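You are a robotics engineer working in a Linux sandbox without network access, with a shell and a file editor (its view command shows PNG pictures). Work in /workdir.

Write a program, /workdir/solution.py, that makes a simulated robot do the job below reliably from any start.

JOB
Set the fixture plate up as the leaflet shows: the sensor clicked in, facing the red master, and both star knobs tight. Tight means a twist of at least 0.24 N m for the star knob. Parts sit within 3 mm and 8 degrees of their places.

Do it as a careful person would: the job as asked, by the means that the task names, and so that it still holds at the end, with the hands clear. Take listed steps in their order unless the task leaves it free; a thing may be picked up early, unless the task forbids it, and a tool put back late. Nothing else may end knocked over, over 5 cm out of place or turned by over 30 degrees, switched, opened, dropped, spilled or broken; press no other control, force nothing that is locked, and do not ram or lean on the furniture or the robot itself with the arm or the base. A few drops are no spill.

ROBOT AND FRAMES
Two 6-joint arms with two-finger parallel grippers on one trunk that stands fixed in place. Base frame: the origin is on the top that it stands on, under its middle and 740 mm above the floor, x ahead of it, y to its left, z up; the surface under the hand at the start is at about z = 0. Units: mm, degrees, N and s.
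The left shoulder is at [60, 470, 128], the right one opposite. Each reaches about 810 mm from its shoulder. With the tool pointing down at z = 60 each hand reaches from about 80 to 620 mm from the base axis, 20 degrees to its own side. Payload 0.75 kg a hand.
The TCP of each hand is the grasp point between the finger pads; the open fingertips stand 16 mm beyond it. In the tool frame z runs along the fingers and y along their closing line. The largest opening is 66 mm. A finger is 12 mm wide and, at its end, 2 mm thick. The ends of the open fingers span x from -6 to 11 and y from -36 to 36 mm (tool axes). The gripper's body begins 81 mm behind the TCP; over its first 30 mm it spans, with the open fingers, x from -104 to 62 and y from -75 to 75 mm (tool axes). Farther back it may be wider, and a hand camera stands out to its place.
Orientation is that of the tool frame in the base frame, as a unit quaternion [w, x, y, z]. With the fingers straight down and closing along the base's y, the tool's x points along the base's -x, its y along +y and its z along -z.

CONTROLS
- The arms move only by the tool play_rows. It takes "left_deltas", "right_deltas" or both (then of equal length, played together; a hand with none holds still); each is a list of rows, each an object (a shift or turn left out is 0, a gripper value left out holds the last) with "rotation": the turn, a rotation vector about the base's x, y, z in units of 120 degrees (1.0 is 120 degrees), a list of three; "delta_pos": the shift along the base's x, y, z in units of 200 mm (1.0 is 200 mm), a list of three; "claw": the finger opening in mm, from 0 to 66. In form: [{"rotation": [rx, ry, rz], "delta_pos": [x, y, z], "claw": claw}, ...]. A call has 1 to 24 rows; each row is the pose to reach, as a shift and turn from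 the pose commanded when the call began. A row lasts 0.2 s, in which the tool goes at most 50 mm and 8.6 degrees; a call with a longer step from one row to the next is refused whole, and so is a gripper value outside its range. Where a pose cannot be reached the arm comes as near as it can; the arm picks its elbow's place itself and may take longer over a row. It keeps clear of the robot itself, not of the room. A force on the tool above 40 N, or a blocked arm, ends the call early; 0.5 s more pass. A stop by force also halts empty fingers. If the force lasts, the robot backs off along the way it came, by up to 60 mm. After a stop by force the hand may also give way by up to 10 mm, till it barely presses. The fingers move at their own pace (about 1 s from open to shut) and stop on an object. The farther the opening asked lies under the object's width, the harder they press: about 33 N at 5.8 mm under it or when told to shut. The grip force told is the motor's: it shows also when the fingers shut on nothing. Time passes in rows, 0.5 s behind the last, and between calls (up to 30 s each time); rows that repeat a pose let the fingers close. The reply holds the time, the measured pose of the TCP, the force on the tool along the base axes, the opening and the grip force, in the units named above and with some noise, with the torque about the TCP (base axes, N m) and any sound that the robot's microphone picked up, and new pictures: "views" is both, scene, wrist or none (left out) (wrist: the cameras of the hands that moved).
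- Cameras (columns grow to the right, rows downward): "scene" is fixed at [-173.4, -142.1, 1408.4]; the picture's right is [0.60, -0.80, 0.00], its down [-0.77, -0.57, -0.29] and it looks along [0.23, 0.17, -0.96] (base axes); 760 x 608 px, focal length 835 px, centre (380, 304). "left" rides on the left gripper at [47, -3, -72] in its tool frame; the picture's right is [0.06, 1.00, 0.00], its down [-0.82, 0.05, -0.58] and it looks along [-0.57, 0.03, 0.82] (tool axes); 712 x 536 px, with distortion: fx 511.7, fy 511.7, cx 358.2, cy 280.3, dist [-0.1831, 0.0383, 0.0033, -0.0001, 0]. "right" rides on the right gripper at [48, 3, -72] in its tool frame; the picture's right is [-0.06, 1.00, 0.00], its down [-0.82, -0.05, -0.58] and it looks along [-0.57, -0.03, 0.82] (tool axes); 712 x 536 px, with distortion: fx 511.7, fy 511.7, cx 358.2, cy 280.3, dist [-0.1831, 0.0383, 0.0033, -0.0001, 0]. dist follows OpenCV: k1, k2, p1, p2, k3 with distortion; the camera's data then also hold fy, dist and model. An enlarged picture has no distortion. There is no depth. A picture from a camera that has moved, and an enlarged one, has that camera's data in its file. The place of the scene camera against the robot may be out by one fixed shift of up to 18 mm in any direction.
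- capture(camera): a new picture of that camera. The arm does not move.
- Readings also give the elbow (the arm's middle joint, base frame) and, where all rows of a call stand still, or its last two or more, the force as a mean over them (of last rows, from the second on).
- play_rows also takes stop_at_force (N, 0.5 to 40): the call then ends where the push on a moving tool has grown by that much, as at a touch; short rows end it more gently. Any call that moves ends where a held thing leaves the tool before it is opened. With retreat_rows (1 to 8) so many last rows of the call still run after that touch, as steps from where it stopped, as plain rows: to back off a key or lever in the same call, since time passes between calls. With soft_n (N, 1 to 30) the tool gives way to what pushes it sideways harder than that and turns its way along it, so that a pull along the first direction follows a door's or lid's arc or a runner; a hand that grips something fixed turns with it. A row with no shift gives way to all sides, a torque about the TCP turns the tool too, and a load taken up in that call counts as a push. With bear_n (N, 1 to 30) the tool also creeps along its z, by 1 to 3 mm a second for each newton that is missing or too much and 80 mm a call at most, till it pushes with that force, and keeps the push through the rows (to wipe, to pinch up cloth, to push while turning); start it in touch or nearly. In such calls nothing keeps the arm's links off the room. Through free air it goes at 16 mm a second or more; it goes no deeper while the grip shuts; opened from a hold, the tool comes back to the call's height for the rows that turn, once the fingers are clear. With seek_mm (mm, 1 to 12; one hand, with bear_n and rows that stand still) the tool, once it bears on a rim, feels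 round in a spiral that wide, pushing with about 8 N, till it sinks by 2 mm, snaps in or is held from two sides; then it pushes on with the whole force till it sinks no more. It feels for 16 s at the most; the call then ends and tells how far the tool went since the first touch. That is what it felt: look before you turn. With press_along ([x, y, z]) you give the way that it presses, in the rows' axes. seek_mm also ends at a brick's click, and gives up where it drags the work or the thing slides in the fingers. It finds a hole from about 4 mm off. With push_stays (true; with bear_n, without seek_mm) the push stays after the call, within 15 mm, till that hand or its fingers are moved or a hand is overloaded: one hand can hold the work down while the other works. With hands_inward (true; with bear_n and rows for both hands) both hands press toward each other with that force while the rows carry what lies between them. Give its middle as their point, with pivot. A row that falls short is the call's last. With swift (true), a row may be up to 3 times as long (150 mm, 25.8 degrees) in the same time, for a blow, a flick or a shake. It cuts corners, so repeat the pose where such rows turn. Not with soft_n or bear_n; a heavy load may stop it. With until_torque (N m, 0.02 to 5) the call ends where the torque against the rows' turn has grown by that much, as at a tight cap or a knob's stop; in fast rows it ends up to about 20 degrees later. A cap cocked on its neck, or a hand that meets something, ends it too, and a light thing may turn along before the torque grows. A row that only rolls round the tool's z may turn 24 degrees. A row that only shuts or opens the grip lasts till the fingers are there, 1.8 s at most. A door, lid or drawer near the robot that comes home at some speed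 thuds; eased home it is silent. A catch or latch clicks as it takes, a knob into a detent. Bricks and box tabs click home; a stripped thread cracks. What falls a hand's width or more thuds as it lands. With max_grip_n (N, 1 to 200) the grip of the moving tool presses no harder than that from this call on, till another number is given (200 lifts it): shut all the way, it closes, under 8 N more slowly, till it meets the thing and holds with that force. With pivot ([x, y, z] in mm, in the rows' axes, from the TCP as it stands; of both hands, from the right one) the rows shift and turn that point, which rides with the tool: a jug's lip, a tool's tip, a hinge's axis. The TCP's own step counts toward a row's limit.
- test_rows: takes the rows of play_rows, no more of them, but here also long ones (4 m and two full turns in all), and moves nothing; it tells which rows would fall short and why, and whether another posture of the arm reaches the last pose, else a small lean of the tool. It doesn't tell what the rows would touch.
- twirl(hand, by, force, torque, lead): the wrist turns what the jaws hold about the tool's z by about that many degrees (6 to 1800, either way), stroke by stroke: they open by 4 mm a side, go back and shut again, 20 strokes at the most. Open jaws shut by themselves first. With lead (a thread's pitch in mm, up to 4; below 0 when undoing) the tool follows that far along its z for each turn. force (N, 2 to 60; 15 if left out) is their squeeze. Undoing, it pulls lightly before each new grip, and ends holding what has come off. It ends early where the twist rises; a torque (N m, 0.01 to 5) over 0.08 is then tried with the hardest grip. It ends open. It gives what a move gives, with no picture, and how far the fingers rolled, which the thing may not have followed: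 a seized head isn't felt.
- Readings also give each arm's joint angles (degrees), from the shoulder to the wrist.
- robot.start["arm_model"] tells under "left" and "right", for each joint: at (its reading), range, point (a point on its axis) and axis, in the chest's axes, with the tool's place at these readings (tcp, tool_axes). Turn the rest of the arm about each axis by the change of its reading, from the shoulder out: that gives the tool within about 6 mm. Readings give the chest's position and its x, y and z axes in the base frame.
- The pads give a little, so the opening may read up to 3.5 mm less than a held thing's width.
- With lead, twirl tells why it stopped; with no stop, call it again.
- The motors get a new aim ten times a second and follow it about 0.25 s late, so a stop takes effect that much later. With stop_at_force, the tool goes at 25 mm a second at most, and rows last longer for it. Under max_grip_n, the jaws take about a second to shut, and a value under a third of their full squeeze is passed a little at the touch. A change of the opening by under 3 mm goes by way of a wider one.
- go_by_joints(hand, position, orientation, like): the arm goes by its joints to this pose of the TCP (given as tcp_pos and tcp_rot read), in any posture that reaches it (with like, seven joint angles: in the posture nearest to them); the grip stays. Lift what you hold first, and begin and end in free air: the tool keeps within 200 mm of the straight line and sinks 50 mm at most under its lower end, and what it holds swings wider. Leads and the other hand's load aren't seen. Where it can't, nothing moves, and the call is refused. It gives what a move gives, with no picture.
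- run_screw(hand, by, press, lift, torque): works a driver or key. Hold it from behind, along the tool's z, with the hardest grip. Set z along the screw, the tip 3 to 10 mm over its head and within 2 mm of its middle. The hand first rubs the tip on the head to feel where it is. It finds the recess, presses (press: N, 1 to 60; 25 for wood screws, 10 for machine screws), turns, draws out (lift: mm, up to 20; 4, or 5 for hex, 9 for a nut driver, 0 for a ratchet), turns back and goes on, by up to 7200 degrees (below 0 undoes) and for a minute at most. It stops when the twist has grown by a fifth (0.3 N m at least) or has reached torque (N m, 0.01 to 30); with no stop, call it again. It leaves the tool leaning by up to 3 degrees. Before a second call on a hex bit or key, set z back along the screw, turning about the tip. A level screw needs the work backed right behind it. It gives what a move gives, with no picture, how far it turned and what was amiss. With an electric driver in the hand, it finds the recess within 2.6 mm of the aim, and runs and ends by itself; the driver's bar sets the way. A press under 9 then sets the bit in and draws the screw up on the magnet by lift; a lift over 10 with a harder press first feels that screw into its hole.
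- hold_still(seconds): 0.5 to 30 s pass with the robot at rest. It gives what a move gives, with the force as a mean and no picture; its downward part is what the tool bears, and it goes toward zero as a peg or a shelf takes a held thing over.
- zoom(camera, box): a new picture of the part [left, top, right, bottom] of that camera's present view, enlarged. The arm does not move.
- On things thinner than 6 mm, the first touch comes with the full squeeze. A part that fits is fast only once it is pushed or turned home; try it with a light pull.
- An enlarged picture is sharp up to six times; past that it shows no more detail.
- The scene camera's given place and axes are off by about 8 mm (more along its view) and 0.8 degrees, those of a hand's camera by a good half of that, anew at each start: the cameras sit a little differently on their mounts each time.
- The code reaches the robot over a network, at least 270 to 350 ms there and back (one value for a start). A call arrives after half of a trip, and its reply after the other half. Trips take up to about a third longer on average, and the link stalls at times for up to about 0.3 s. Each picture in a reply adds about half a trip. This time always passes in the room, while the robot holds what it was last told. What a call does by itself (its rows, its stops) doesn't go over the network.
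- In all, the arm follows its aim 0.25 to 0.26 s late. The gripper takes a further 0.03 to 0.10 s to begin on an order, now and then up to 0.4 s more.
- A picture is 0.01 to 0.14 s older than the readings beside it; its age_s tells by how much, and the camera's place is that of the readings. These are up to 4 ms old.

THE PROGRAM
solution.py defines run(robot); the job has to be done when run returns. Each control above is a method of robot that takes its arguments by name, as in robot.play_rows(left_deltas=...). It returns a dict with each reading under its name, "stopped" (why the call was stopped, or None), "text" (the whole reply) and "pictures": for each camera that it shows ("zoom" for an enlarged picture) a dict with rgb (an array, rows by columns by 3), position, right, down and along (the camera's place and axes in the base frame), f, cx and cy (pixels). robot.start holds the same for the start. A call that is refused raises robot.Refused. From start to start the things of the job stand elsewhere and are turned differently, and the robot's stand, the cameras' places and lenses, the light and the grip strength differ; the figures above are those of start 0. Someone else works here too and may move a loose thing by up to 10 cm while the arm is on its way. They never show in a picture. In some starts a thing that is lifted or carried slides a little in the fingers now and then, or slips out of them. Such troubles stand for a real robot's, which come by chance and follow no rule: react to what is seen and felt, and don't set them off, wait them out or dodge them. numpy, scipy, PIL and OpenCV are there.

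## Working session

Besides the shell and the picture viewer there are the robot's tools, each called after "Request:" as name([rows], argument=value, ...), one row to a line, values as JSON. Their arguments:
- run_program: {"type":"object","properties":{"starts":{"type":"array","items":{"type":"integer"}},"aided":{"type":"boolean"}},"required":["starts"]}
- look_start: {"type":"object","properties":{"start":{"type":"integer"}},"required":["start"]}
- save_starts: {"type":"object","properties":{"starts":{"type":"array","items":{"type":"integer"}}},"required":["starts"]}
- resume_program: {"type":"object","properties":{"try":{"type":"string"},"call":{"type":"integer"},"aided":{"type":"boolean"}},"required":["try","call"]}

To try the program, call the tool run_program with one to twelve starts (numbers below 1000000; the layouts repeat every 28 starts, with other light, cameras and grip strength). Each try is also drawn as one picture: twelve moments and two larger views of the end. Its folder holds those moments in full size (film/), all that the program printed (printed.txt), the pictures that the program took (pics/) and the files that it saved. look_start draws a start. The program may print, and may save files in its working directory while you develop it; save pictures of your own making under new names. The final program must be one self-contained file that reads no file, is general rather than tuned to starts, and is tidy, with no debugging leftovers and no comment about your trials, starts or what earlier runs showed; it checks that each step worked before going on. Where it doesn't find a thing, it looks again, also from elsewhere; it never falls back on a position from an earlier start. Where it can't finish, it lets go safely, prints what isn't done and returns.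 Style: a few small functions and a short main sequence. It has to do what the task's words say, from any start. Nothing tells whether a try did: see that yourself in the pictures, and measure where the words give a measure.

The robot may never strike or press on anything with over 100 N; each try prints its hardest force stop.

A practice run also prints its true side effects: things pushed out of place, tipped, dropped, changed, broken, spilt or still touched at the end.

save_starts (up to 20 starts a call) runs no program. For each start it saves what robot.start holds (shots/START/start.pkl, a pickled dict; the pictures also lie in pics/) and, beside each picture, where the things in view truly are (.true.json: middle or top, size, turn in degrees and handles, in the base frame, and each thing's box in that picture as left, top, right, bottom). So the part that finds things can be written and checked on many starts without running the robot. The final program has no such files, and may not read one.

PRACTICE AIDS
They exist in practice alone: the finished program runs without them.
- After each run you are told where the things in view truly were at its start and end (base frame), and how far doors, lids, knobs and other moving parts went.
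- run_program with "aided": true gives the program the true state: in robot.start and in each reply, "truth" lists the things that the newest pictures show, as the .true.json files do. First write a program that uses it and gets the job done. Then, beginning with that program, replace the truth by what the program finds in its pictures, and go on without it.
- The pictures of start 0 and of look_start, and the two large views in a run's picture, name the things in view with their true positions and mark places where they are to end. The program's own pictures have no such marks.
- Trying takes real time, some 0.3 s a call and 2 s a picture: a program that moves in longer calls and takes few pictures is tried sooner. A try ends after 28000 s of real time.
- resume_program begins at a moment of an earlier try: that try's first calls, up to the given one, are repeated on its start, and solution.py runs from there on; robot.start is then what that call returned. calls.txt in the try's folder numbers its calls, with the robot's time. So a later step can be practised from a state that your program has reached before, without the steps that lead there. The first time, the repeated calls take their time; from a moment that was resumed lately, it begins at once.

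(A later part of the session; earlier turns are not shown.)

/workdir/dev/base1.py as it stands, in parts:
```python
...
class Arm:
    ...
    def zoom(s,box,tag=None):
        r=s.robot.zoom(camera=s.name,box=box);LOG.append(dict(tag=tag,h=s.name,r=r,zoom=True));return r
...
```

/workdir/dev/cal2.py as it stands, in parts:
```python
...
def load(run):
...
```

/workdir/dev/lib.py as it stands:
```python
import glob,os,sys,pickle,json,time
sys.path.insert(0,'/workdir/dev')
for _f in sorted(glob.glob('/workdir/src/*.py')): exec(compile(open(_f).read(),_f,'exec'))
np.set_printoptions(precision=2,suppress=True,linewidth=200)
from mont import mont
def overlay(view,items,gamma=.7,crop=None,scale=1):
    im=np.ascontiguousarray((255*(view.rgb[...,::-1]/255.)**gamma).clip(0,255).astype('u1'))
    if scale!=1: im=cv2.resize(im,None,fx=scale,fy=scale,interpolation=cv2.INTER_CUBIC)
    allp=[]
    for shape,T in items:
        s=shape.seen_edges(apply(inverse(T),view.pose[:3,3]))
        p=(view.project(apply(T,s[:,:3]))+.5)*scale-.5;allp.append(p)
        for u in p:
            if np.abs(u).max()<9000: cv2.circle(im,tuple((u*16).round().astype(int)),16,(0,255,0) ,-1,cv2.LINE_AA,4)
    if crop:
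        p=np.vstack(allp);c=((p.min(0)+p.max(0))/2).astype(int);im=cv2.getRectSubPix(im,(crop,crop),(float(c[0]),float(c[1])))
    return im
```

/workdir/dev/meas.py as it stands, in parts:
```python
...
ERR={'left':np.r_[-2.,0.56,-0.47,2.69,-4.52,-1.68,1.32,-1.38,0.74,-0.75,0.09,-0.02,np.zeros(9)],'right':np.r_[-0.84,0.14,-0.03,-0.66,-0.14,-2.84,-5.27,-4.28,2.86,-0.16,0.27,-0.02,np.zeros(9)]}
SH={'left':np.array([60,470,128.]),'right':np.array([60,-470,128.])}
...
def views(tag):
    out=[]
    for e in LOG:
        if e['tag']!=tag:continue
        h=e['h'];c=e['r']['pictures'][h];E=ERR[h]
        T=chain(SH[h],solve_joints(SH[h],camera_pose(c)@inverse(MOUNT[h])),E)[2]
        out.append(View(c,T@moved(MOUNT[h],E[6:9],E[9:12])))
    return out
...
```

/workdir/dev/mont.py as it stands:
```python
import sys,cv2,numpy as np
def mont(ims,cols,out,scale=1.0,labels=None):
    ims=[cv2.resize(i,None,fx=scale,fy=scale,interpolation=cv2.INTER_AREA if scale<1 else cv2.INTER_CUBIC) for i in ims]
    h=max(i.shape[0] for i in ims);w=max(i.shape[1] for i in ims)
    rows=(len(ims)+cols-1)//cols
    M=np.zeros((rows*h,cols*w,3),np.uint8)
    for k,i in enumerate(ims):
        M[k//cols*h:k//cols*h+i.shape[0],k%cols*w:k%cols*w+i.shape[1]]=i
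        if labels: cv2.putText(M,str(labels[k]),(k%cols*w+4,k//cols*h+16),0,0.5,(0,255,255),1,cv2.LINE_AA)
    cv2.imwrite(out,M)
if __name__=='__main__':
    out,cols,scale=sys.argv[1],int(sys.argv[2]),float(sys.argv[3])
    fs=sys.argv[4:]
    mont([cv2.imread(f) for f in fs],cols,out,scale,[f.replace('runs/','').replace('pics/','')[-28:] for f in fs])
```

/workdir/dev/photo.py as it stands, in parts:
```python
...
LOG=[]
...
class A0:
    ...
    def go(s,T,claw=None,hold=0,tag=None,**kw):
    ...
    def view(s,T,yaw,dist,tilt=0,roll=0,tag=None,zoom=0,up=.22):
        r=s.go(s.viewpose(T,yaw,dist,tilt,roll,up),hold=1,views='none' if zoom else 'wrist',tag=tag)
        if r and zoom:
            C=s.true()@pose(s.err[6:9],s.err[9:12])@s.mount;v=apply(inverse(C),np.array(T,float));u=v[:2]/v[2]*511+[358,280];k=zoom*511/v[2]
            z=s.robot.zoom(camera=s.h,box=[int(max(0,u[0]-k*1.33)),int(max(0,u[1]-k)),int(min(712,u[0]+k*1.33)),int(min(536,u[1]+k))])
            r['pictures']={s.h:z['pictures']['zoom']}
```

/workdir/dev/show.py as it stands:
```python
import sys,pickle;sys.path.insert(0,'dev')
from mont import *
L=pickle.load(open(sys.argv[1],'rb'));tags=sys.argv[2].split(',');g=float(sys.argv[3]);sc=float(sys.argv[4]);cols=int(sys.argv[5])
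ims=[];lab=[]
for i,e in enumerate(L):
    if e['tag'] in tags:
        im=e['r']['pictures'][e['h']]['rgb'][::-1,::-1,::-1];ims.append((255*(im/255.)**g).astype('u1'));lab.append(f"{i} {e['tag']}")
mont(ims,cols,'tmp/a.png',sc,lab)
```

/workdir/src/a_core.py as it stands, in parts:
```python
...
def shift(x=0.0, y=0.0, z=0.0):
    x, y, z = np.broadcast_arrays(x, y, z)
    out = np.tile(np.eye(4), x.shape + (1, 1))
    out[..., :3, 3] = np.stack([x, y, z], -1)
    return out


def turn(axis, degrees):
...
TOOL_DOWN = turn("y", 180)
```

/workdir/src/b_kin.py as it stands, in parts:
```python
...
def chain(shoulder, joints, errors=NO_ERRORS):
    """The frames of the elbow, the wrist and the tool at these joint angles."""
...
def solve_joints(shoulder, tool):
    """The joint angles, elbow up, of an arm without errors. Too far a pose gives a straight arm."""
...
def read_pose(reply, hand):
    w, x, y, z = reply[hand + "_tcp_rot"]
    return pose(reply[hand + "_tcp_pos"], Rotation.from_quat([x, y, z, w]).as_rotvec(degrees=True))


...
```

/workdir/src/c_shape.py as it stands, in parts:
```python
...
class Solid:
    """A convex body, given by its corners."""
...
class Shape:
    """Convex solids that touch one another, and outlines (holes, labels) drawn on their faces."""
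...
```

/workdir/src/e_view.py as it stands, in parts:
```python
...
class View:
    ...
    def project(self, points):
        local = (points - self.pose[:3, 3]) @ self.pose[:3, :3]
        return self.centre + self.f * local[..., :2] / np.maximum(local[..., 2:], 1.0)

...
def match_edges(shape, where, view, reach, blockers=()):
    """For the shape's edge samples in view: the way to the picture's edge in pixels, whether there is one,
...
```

View /workdir/tmp/a.png

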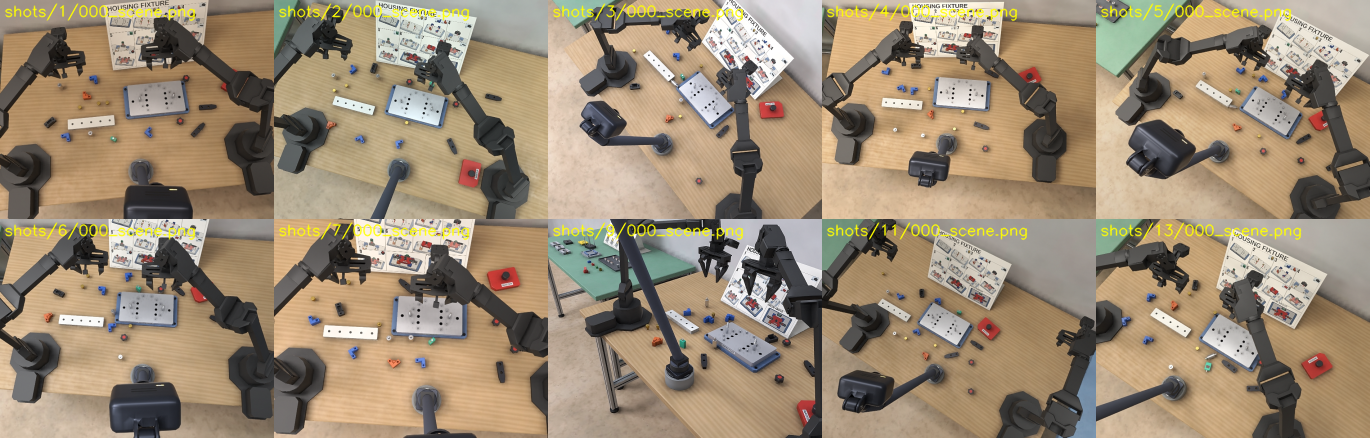

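```bash
cd /workdir; cat src/a_core.py src/b_kin.py dev/photo.py > solution.py; cat >> solution.py <<'EOF'
def run(robot):
    L=A0(robot,'left',[-2.,0.56,-0.47,2.69,-4.52,-1.68,1.32,-1.38,0.74,-0.75,0.09,-0.02]);R=A0(robot,'right',[-0.84,0.14,-0.03,-0.66,-0.14,-2.84,-5.27,-4.28,2.86,-0.16,0.27,-0.02])
    R.go(shift(280,-300,200)@TOOL_DOWN)
    L.go(shift(280,150,130)@TOOL_DOWN)
    R.view([280,150,190],90,330,35,tag='x',up=.1)
    for w,yaws in((66,(0,45,90,-45,-90,-135,180)),(16,(180,-135,-90,0))):
        for yaw in yaws:
            L.go(shift(280,150,130)@turn('z',yaw)@TOOL_DOWN,claw=w,hold=4,views='wrist',tag='own')
            z=robot.zoom(camera='right',box=[156,60,556,360])
            LOG.append(dict(tag='grip',h='right',r={**LOG[-1]['r'],'pictures':{'right':z['pictures']['zoom']}}))
    pickle.dump(LOG,open('log.pkl','wb'))
EOF
```

```text
(no output)
```

Request:
run_program(starts=[0])

```text
start 0: the program ran to its end; ended at 46 s after 25 calls; force stops 0; side effects: none; picture: runs/011_start0/film.png
truly, at the start (base frame, mm): rest pin middle [171.0, 34.0, 12.0], turned 150.0 degrees; rest pin middle [300.0, 328.0, 12.0], turned -37.0 degrees; rest pin middle [421.0, 122.0, 12.0], turned 123.0 degrees; heel post middle [144.0, 332.0, 27.0], turned -8.0 degrees; heel post middle [217.0, 62.0, 27.0], turned 45.0 degrees; orange corner locator middle [365.0, 232.0, 12.0], turned -130.0 degrees; blue corner locator middle [437.0, -42.0, 12.0], turned -150.0 degrees; blue corner locator middle [403.0, 315.0, 12.0], turned 99.0 degrees; blue corner locator middle [470.0, 85.0, 12.0], turned -4.0 degrees; sensor holder middle [219.0, 493.0, 14.0], turned 94.0 degrees; setting master middle [224.0, -361.0, 26.0], turned 18.0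 degrees; clamp strap middle [197.0, -159.0, 6.0], turned -86.0 degrees; clamp strap middle [92.0, -111.0, 6.0], turned -46.0 degrees; part sensor middle [252.0, 429.0, 21.0], turned -165.0 degrees; star knob middle [267.0, -183.0, 13.0], turned 6.0 degrees; star knob middle [480.0, -255.0, 13.0], turned 180.0 degrees
truly, at the end (base frame, mm): rest pin middle [171.0, 34.0, 12.0], turned 150.0 degrees; rest pin middle [300.0, 328.0, 12.0], turned -37.0 degrees; rest pin middle [421.0, 122.0, 12.0], turned 123.0 degrees; heel post middle [144.0, 332.0, 27.0], turned -8.0 degrees; heel post middle [217.0, 62.0, 27.0], turned 45.0 degrees; blue corner locator middle [437.0, -42.0, 12.0], turned -150.0 degrees; blue corner locator middle [403.0, 315.0, 12.0], turned 99.0 degrees; blue corner locator middle [470.0, 85.0, 12.0], turned -4.0 degrees; sensor holder middle [219.0, 493.0, 14.0], turned 94.0 degrees; setting master middle [224.0, -361.0, 26.0], turned 18.0 degrees; clamp strap middle [197.0, -159.0, 6.0], turned -86.0 degrees; clamp strap middle [92.0, -111.0, 6.0], turned -46.0 degrees; part sensor middle [252.0, 429.0, 21.0], turned -165.0 degrees; star knob middle [267.0, -183.0, 13.0], turned 6.0 degrees; star knob middle [480.0, -255.0, 13.0], turned 180.0 degrees; pin rack middle [230.0, 290.0, 9.0], turned -90.0 degrees
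unreach x [ 74.  48.  11. -20. 153. -29.]
```

```bash
cd /workdir; sed -i 's/R.view(\[280,150,190\],90,330,35/R.view([280,150,190],90,330,-40/' solution.py; grep -n "R.view" solution.py
```

```text
188:    R.view([280,150,190],90,330,-40,tag='x',up=.1)
```

Request:
run_program(starts=[0])

```text
start 0: the program ran to its end; ended at 50 s after 26 calls; force stops 0; side effects: none; picture: runs/012_start0/film.png
truly, at the start (base frame, mm): rest pin middle [171.0, 34.0, 12.0], turned 150.0 degrees; rest pin middle [300.0, 328.0, 12.0], turned -37.0 degrees; rest pin middle [421.0, 122.0, 12.0], turned 123.0 degrees; heel post middle [144.0, 332.0, 27.0], turned -8.0 degrees; heel post middle [217.0, 62.0, 27.0], turned 45.0 degrees; orange corner locator middle [365.0, 232.0, 12.0], turned -130.0 degrees; blue corner locator middle [437.0, -42.0, 12.0], turned -150.0 degrees; blue corner locator middle [403.0, 315.0, 12.0], turned 99.0 degrees; blue corner locator middle [470.0, 85.0, 12.0], turned -4.0 degrees; sensor holder middle [219.0, 493.0, 14.0], turned 94.0 degrees; setting master middle [224.0, -361.0, 26.0], turned 18.0 degrees; clamp strap middle [197.0, -159.0, 6.0], turned -86.0 degrees; clamp strap middle [92.0, -111.0, 6.0], turned -46.0 degrees; part sensor middle [252.0, 429.0, 21.0], turned -165.0 degrees; star knob middle [267.0, -183.0, 13.0], turned 6.0 degrees; star knob middle [480.0, -255.0, 13.0], turned 180.0 degrees
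truly, at the end (base frame, mm): rest pin middle [171.0, 34.0, 12.0], turned 150.0 degrees; rest pin middle [300.0, 328.0, 12.0], turned -37.0 degrees; rest pin middle [421.0, 122.0, 12.0], turned 123.0 degrees; heel post middle [144.0, 332.0, 27.0], turned -8.0 degrees; heel post middle [217.0, 62.0, 27.0], turned 45.0 degrees; orange corner locator middle [365.0, 232.0, 12.0], turned -130.0 degrees; blue corner locator middle [437.0, -42.0, 12.0], turned -150.0 degrees; blue corner locator middle [403.0, 315.0, 12.0], turned 99.0 degrees; blue corner locator middle [470.0, 85.0, 12.0], turned -4.0 degrees; sensor holder middle [219.0, 493.0, 14.0], turned 94.0 degrees; setting master middle [224.0, -361.0, 26.0], turned 18.0 degrees; clamp strap middle [197.0, -159.0, 6.0], turned -86.0 degrees; clamp strap middle [92.0, -111.0, 6.0], turned -46.0 degrees; part sensor middle [252.0, 429.0, 21.0], turned -165.0 degrees; star knob middle [267.0, -183.0, 13.0], turned 6.0 degrees; pin rack middle [230.0, 290.0, 9.0], turned -90.0 degrees
```

```bash
cd /workdir; python3 dev/show.py runs/012_start0/log.pkl grip 0.45 0.6 4
```

```text
(no output)
```

View /workdir/tmp/a.png

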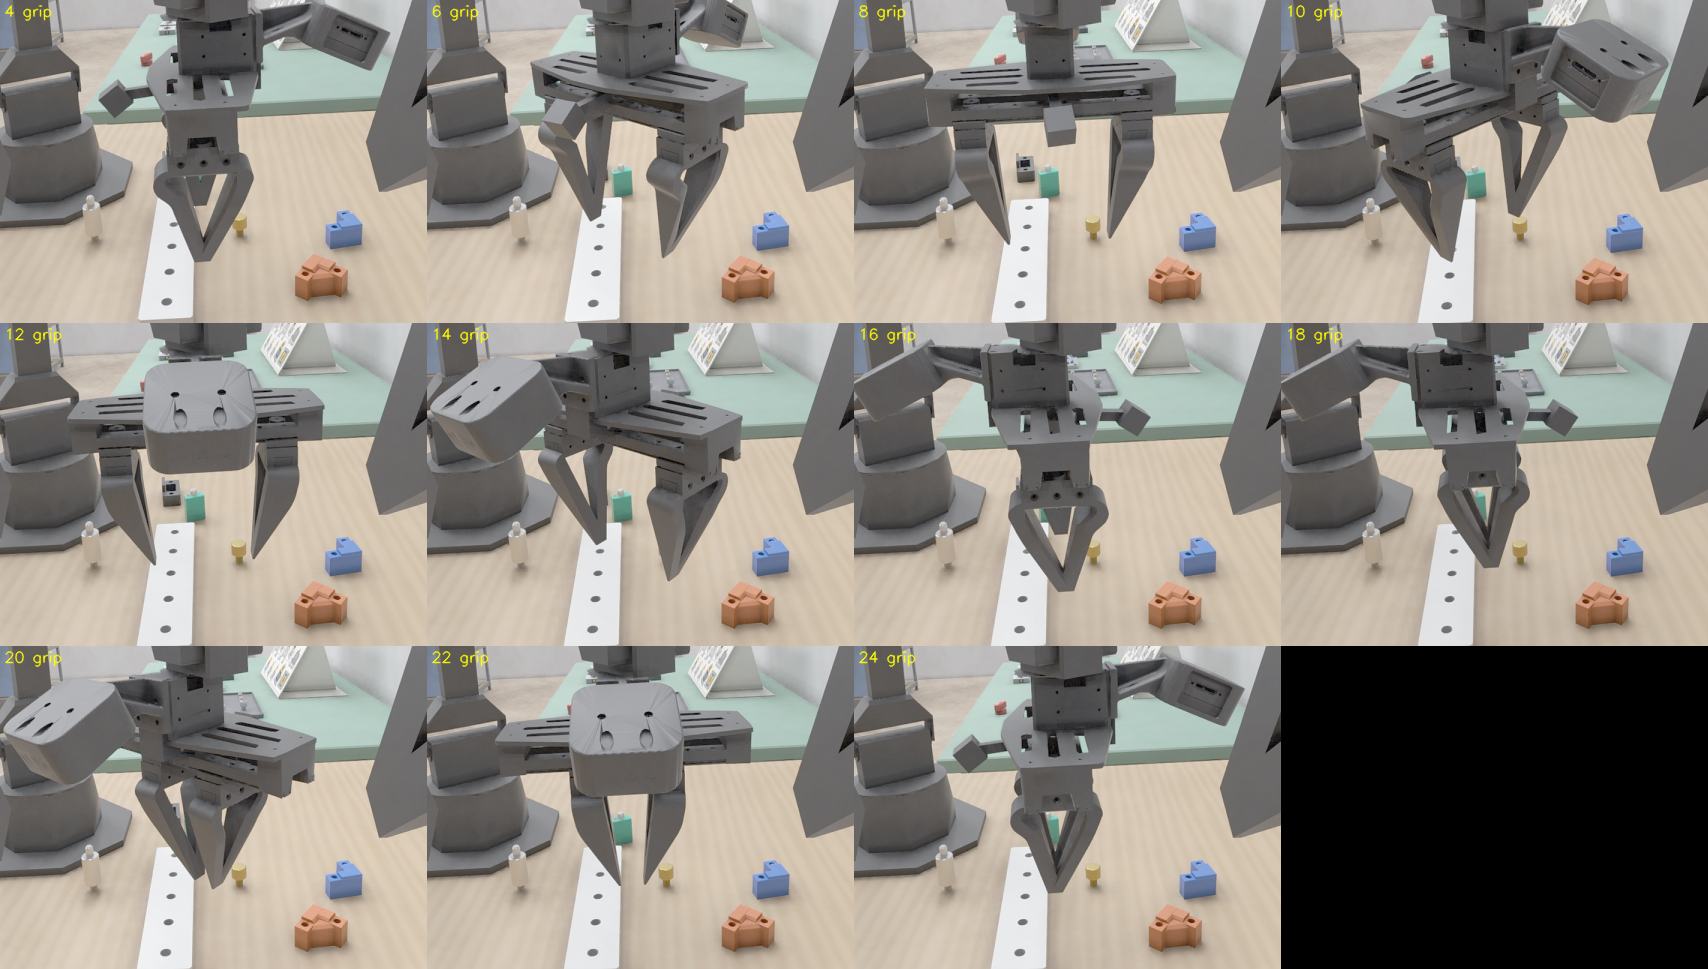

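```bash
cd /workdir; cat > dev/meas5.py <<'EOF'
exec(open('/workdir/dev/meas.py').read().split("if __name__")[0])
LOG=pickle.load(open('runs/012_start0/log.pkl','rb'))
V=views('grip');OWN=views('own');TT=[chain(SH['left'],solve_joints(SH['left'],read_pose(e['r'],'left')),ERR['left'])[2] for e in LOG if e['tag']=='grip'];W=[e['r']['left_width'] for e in LOG if e['tag']=='grip']
def rect(i,axis,off,k=3.6,a0=-115,a1=90,z0=-150,z1=25):
    a,z=np.meshgrid(np.arange(a0,a1,1/k),np.arange(z0,z1,1/k));o=np.full_like(a,off)
    P=np.stack([a,o,z] if axis=='x' else [o,a,z],-1);u=V[i].project(P@TT[i][:3,:3].T+TT[i][:3,3]).astype('f4')
    im=np.ascontiguousarray((255*(cv2.remap(V[i].rgb,u,None,cv2.INTER_LINEAR)[...,::-1]/255)**.45).astype('u1'))
    g=im.copy()
    for t in range(-150,100,10):
        cv2.line(g,(int((t-a0)*k),0),(int((t-a0)*k),2000),(0,0,255) if t%50 else (0,255,255));cv2.line(g,(0,int((t-z0)*k)),(2000,int((t-z0)*k)),(0,0,255) if t%50 else (0,255,255))
    return cv2.addWeighted(im,.7,g,.3,0)
if __name__=='__main__':
    print(W);mont([rect(0,'x',-33),rect(2,'y',0,a0=-100,a1=105)],2,'tmp/a.png',1)
EOF
python3 dev/meas5.py
```

```text
[65.8, 65.8, 65.8, 65.8, 65.8, 65.8, 65.8, 15.5, 15.5, 15.5, 15.5]
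```

View /workdir/tmp/a.png

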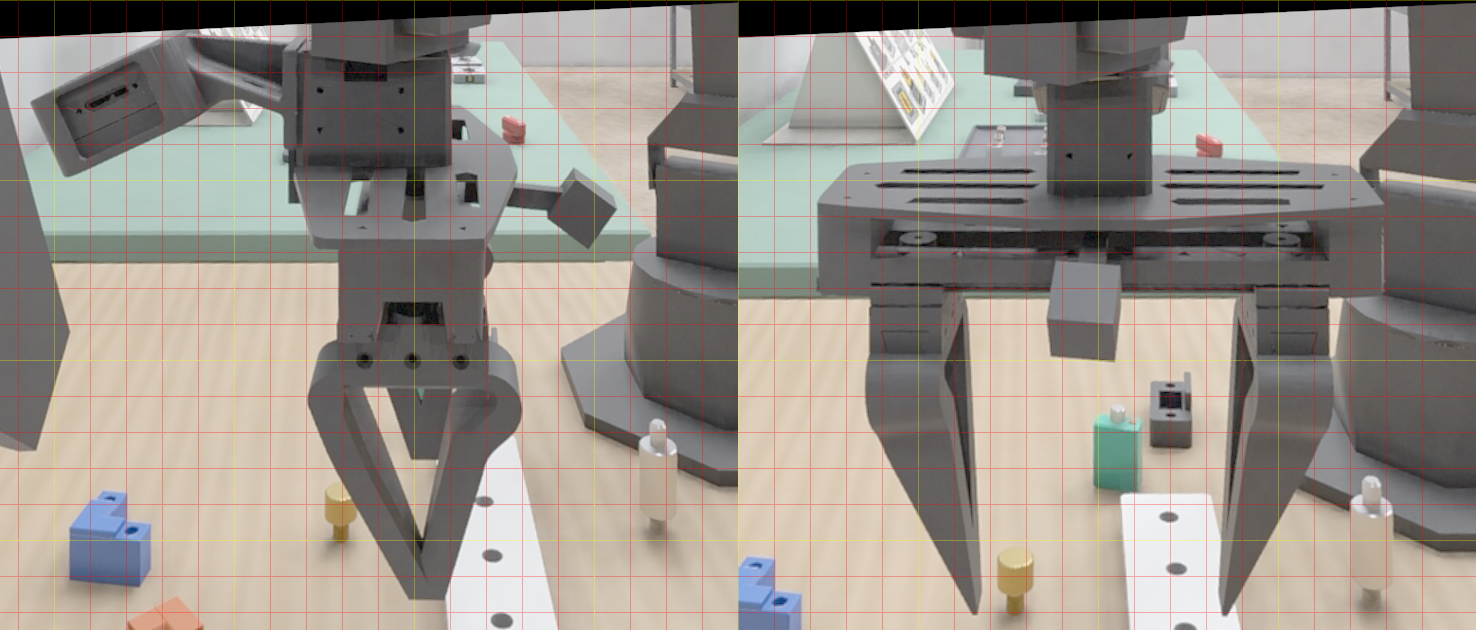

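```bash
cd /workdir; cat > dev/meas6.py <<'EOF'
exec(open('/workdir/dev/meas5.py').read().split("if __name__=='__main__':\n    print(W)")[0])
import inspect
def finger(w,s,zt=16.3,xa=-1.5,xb=8.5,t0=0,t1=2.5,zm=-38,ma=-27,mb=27,m0=2.5,m1=26,oa=-27,ob=27,zo=-38,zb=-62):
    c=[(x,y,zt) for x in(xa,xb) for y in(t0,t1)]+[(ma,m0,zm),(mb,m0,zm),(oa,m1,zo),(ob,m1,zo)]+[(x,y,zb) for x in(-20,20) for y in(m0+1.5,m1)]
    return (np.array(c)+[0,w/2,0])*[1,s,1]
def grip(w,**p): return Shape([Solid(finger(w,s,**p)) for s in(1,-1)],[],1.5)
p={k:v.default for k,v in inspect.signature(finger).parameters.items() if k not in('w','s')}
sel=[0,2,4,7,9]
items=[(V[i],W[i],TT[i]) for i in range(len(V))]+[(OWN[i],W[i],TT[i]) for i in sel]*2
def ev(p,r):
    S={w:grip(w,**p) for w in set(W)};tot=n=0
    for v,w,t in items:
        o,f,_=match_edges(S[w],t,v,r*2);tot+=(f*np.exp(-.5*(o/r)**2)).sum();n+=len(o)
    return tot/n
for d in(2,1,.5,.25):
  for it in range(2):
    r=max(1.5,d*3)
    for k in p:
        cur=ev(p,r)
        for sg in(1,-1):
            for _ in range(4):
                q={**p,k:round(p[k]+sg*d,2)};e=ev(q,r)
                if e>cur+1e-4:p,cur=q,e
                else:break
  print(round(cur,3),p,flush=True)
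mont([overlay(OWN[i],[(grip(W[i],**p),TT[i])],.45) for i in(2,9)]+[overlay(V[i],[(grip(W[i],**p),TT[i])],.45) for i in(1,8)],2,'tmp/a.png',.9)
EOF
time python3 dev/meas6.py
```

```text
0.761 {'zt': 16.3, 'xa': -1.5, 'xb': 8.5, 't0': 0, 't1': 0.5, 'zm': -40, 'ma': -19, 'mb': 27, 'm0': 4.5, 'm1': 24, 'oa': -19, 'ob': 19, 'zo': -36, 'zb': -58}
0.637 {'zt': 16.3, 'xa': -1.5, 'xb': 8.5, 't0': 0, 't1': 0.5, 'zm': -40, 'ma': -20, 'mb': 27, 'm0': 4.5, 'm1': 24, 'oa': -21, 'ob': 19, 'zo': -36, 'zb': -58}
0.465 {'zt': 15.8, 'xa': -1.5, 'xb': 8.5, 't0': 0, 't1': 1.0, 'zm': -40.5, 'ma': -20, 'mb': 27, 'm0': 4.5, 'm1': 24, 'oa': -21, 'ob': 19, 'zo': -37.0, 'zb': -58}
0.477 {'zt': 15.8, 'xa': -2.0, 'xb': 8.5, 't0': 0.25, 't1': 1.0, 'zm': -40.5, 'ma': -20.5, 'mb': 27, 'm0': 4.75, 'm1': 24.25, 'oa': -21.25, 'ob': 19, 'zo': -37.0, 'zb': -57.75}
real	0m42.018s
user	0m41.446s
sys	0m0.440s
```

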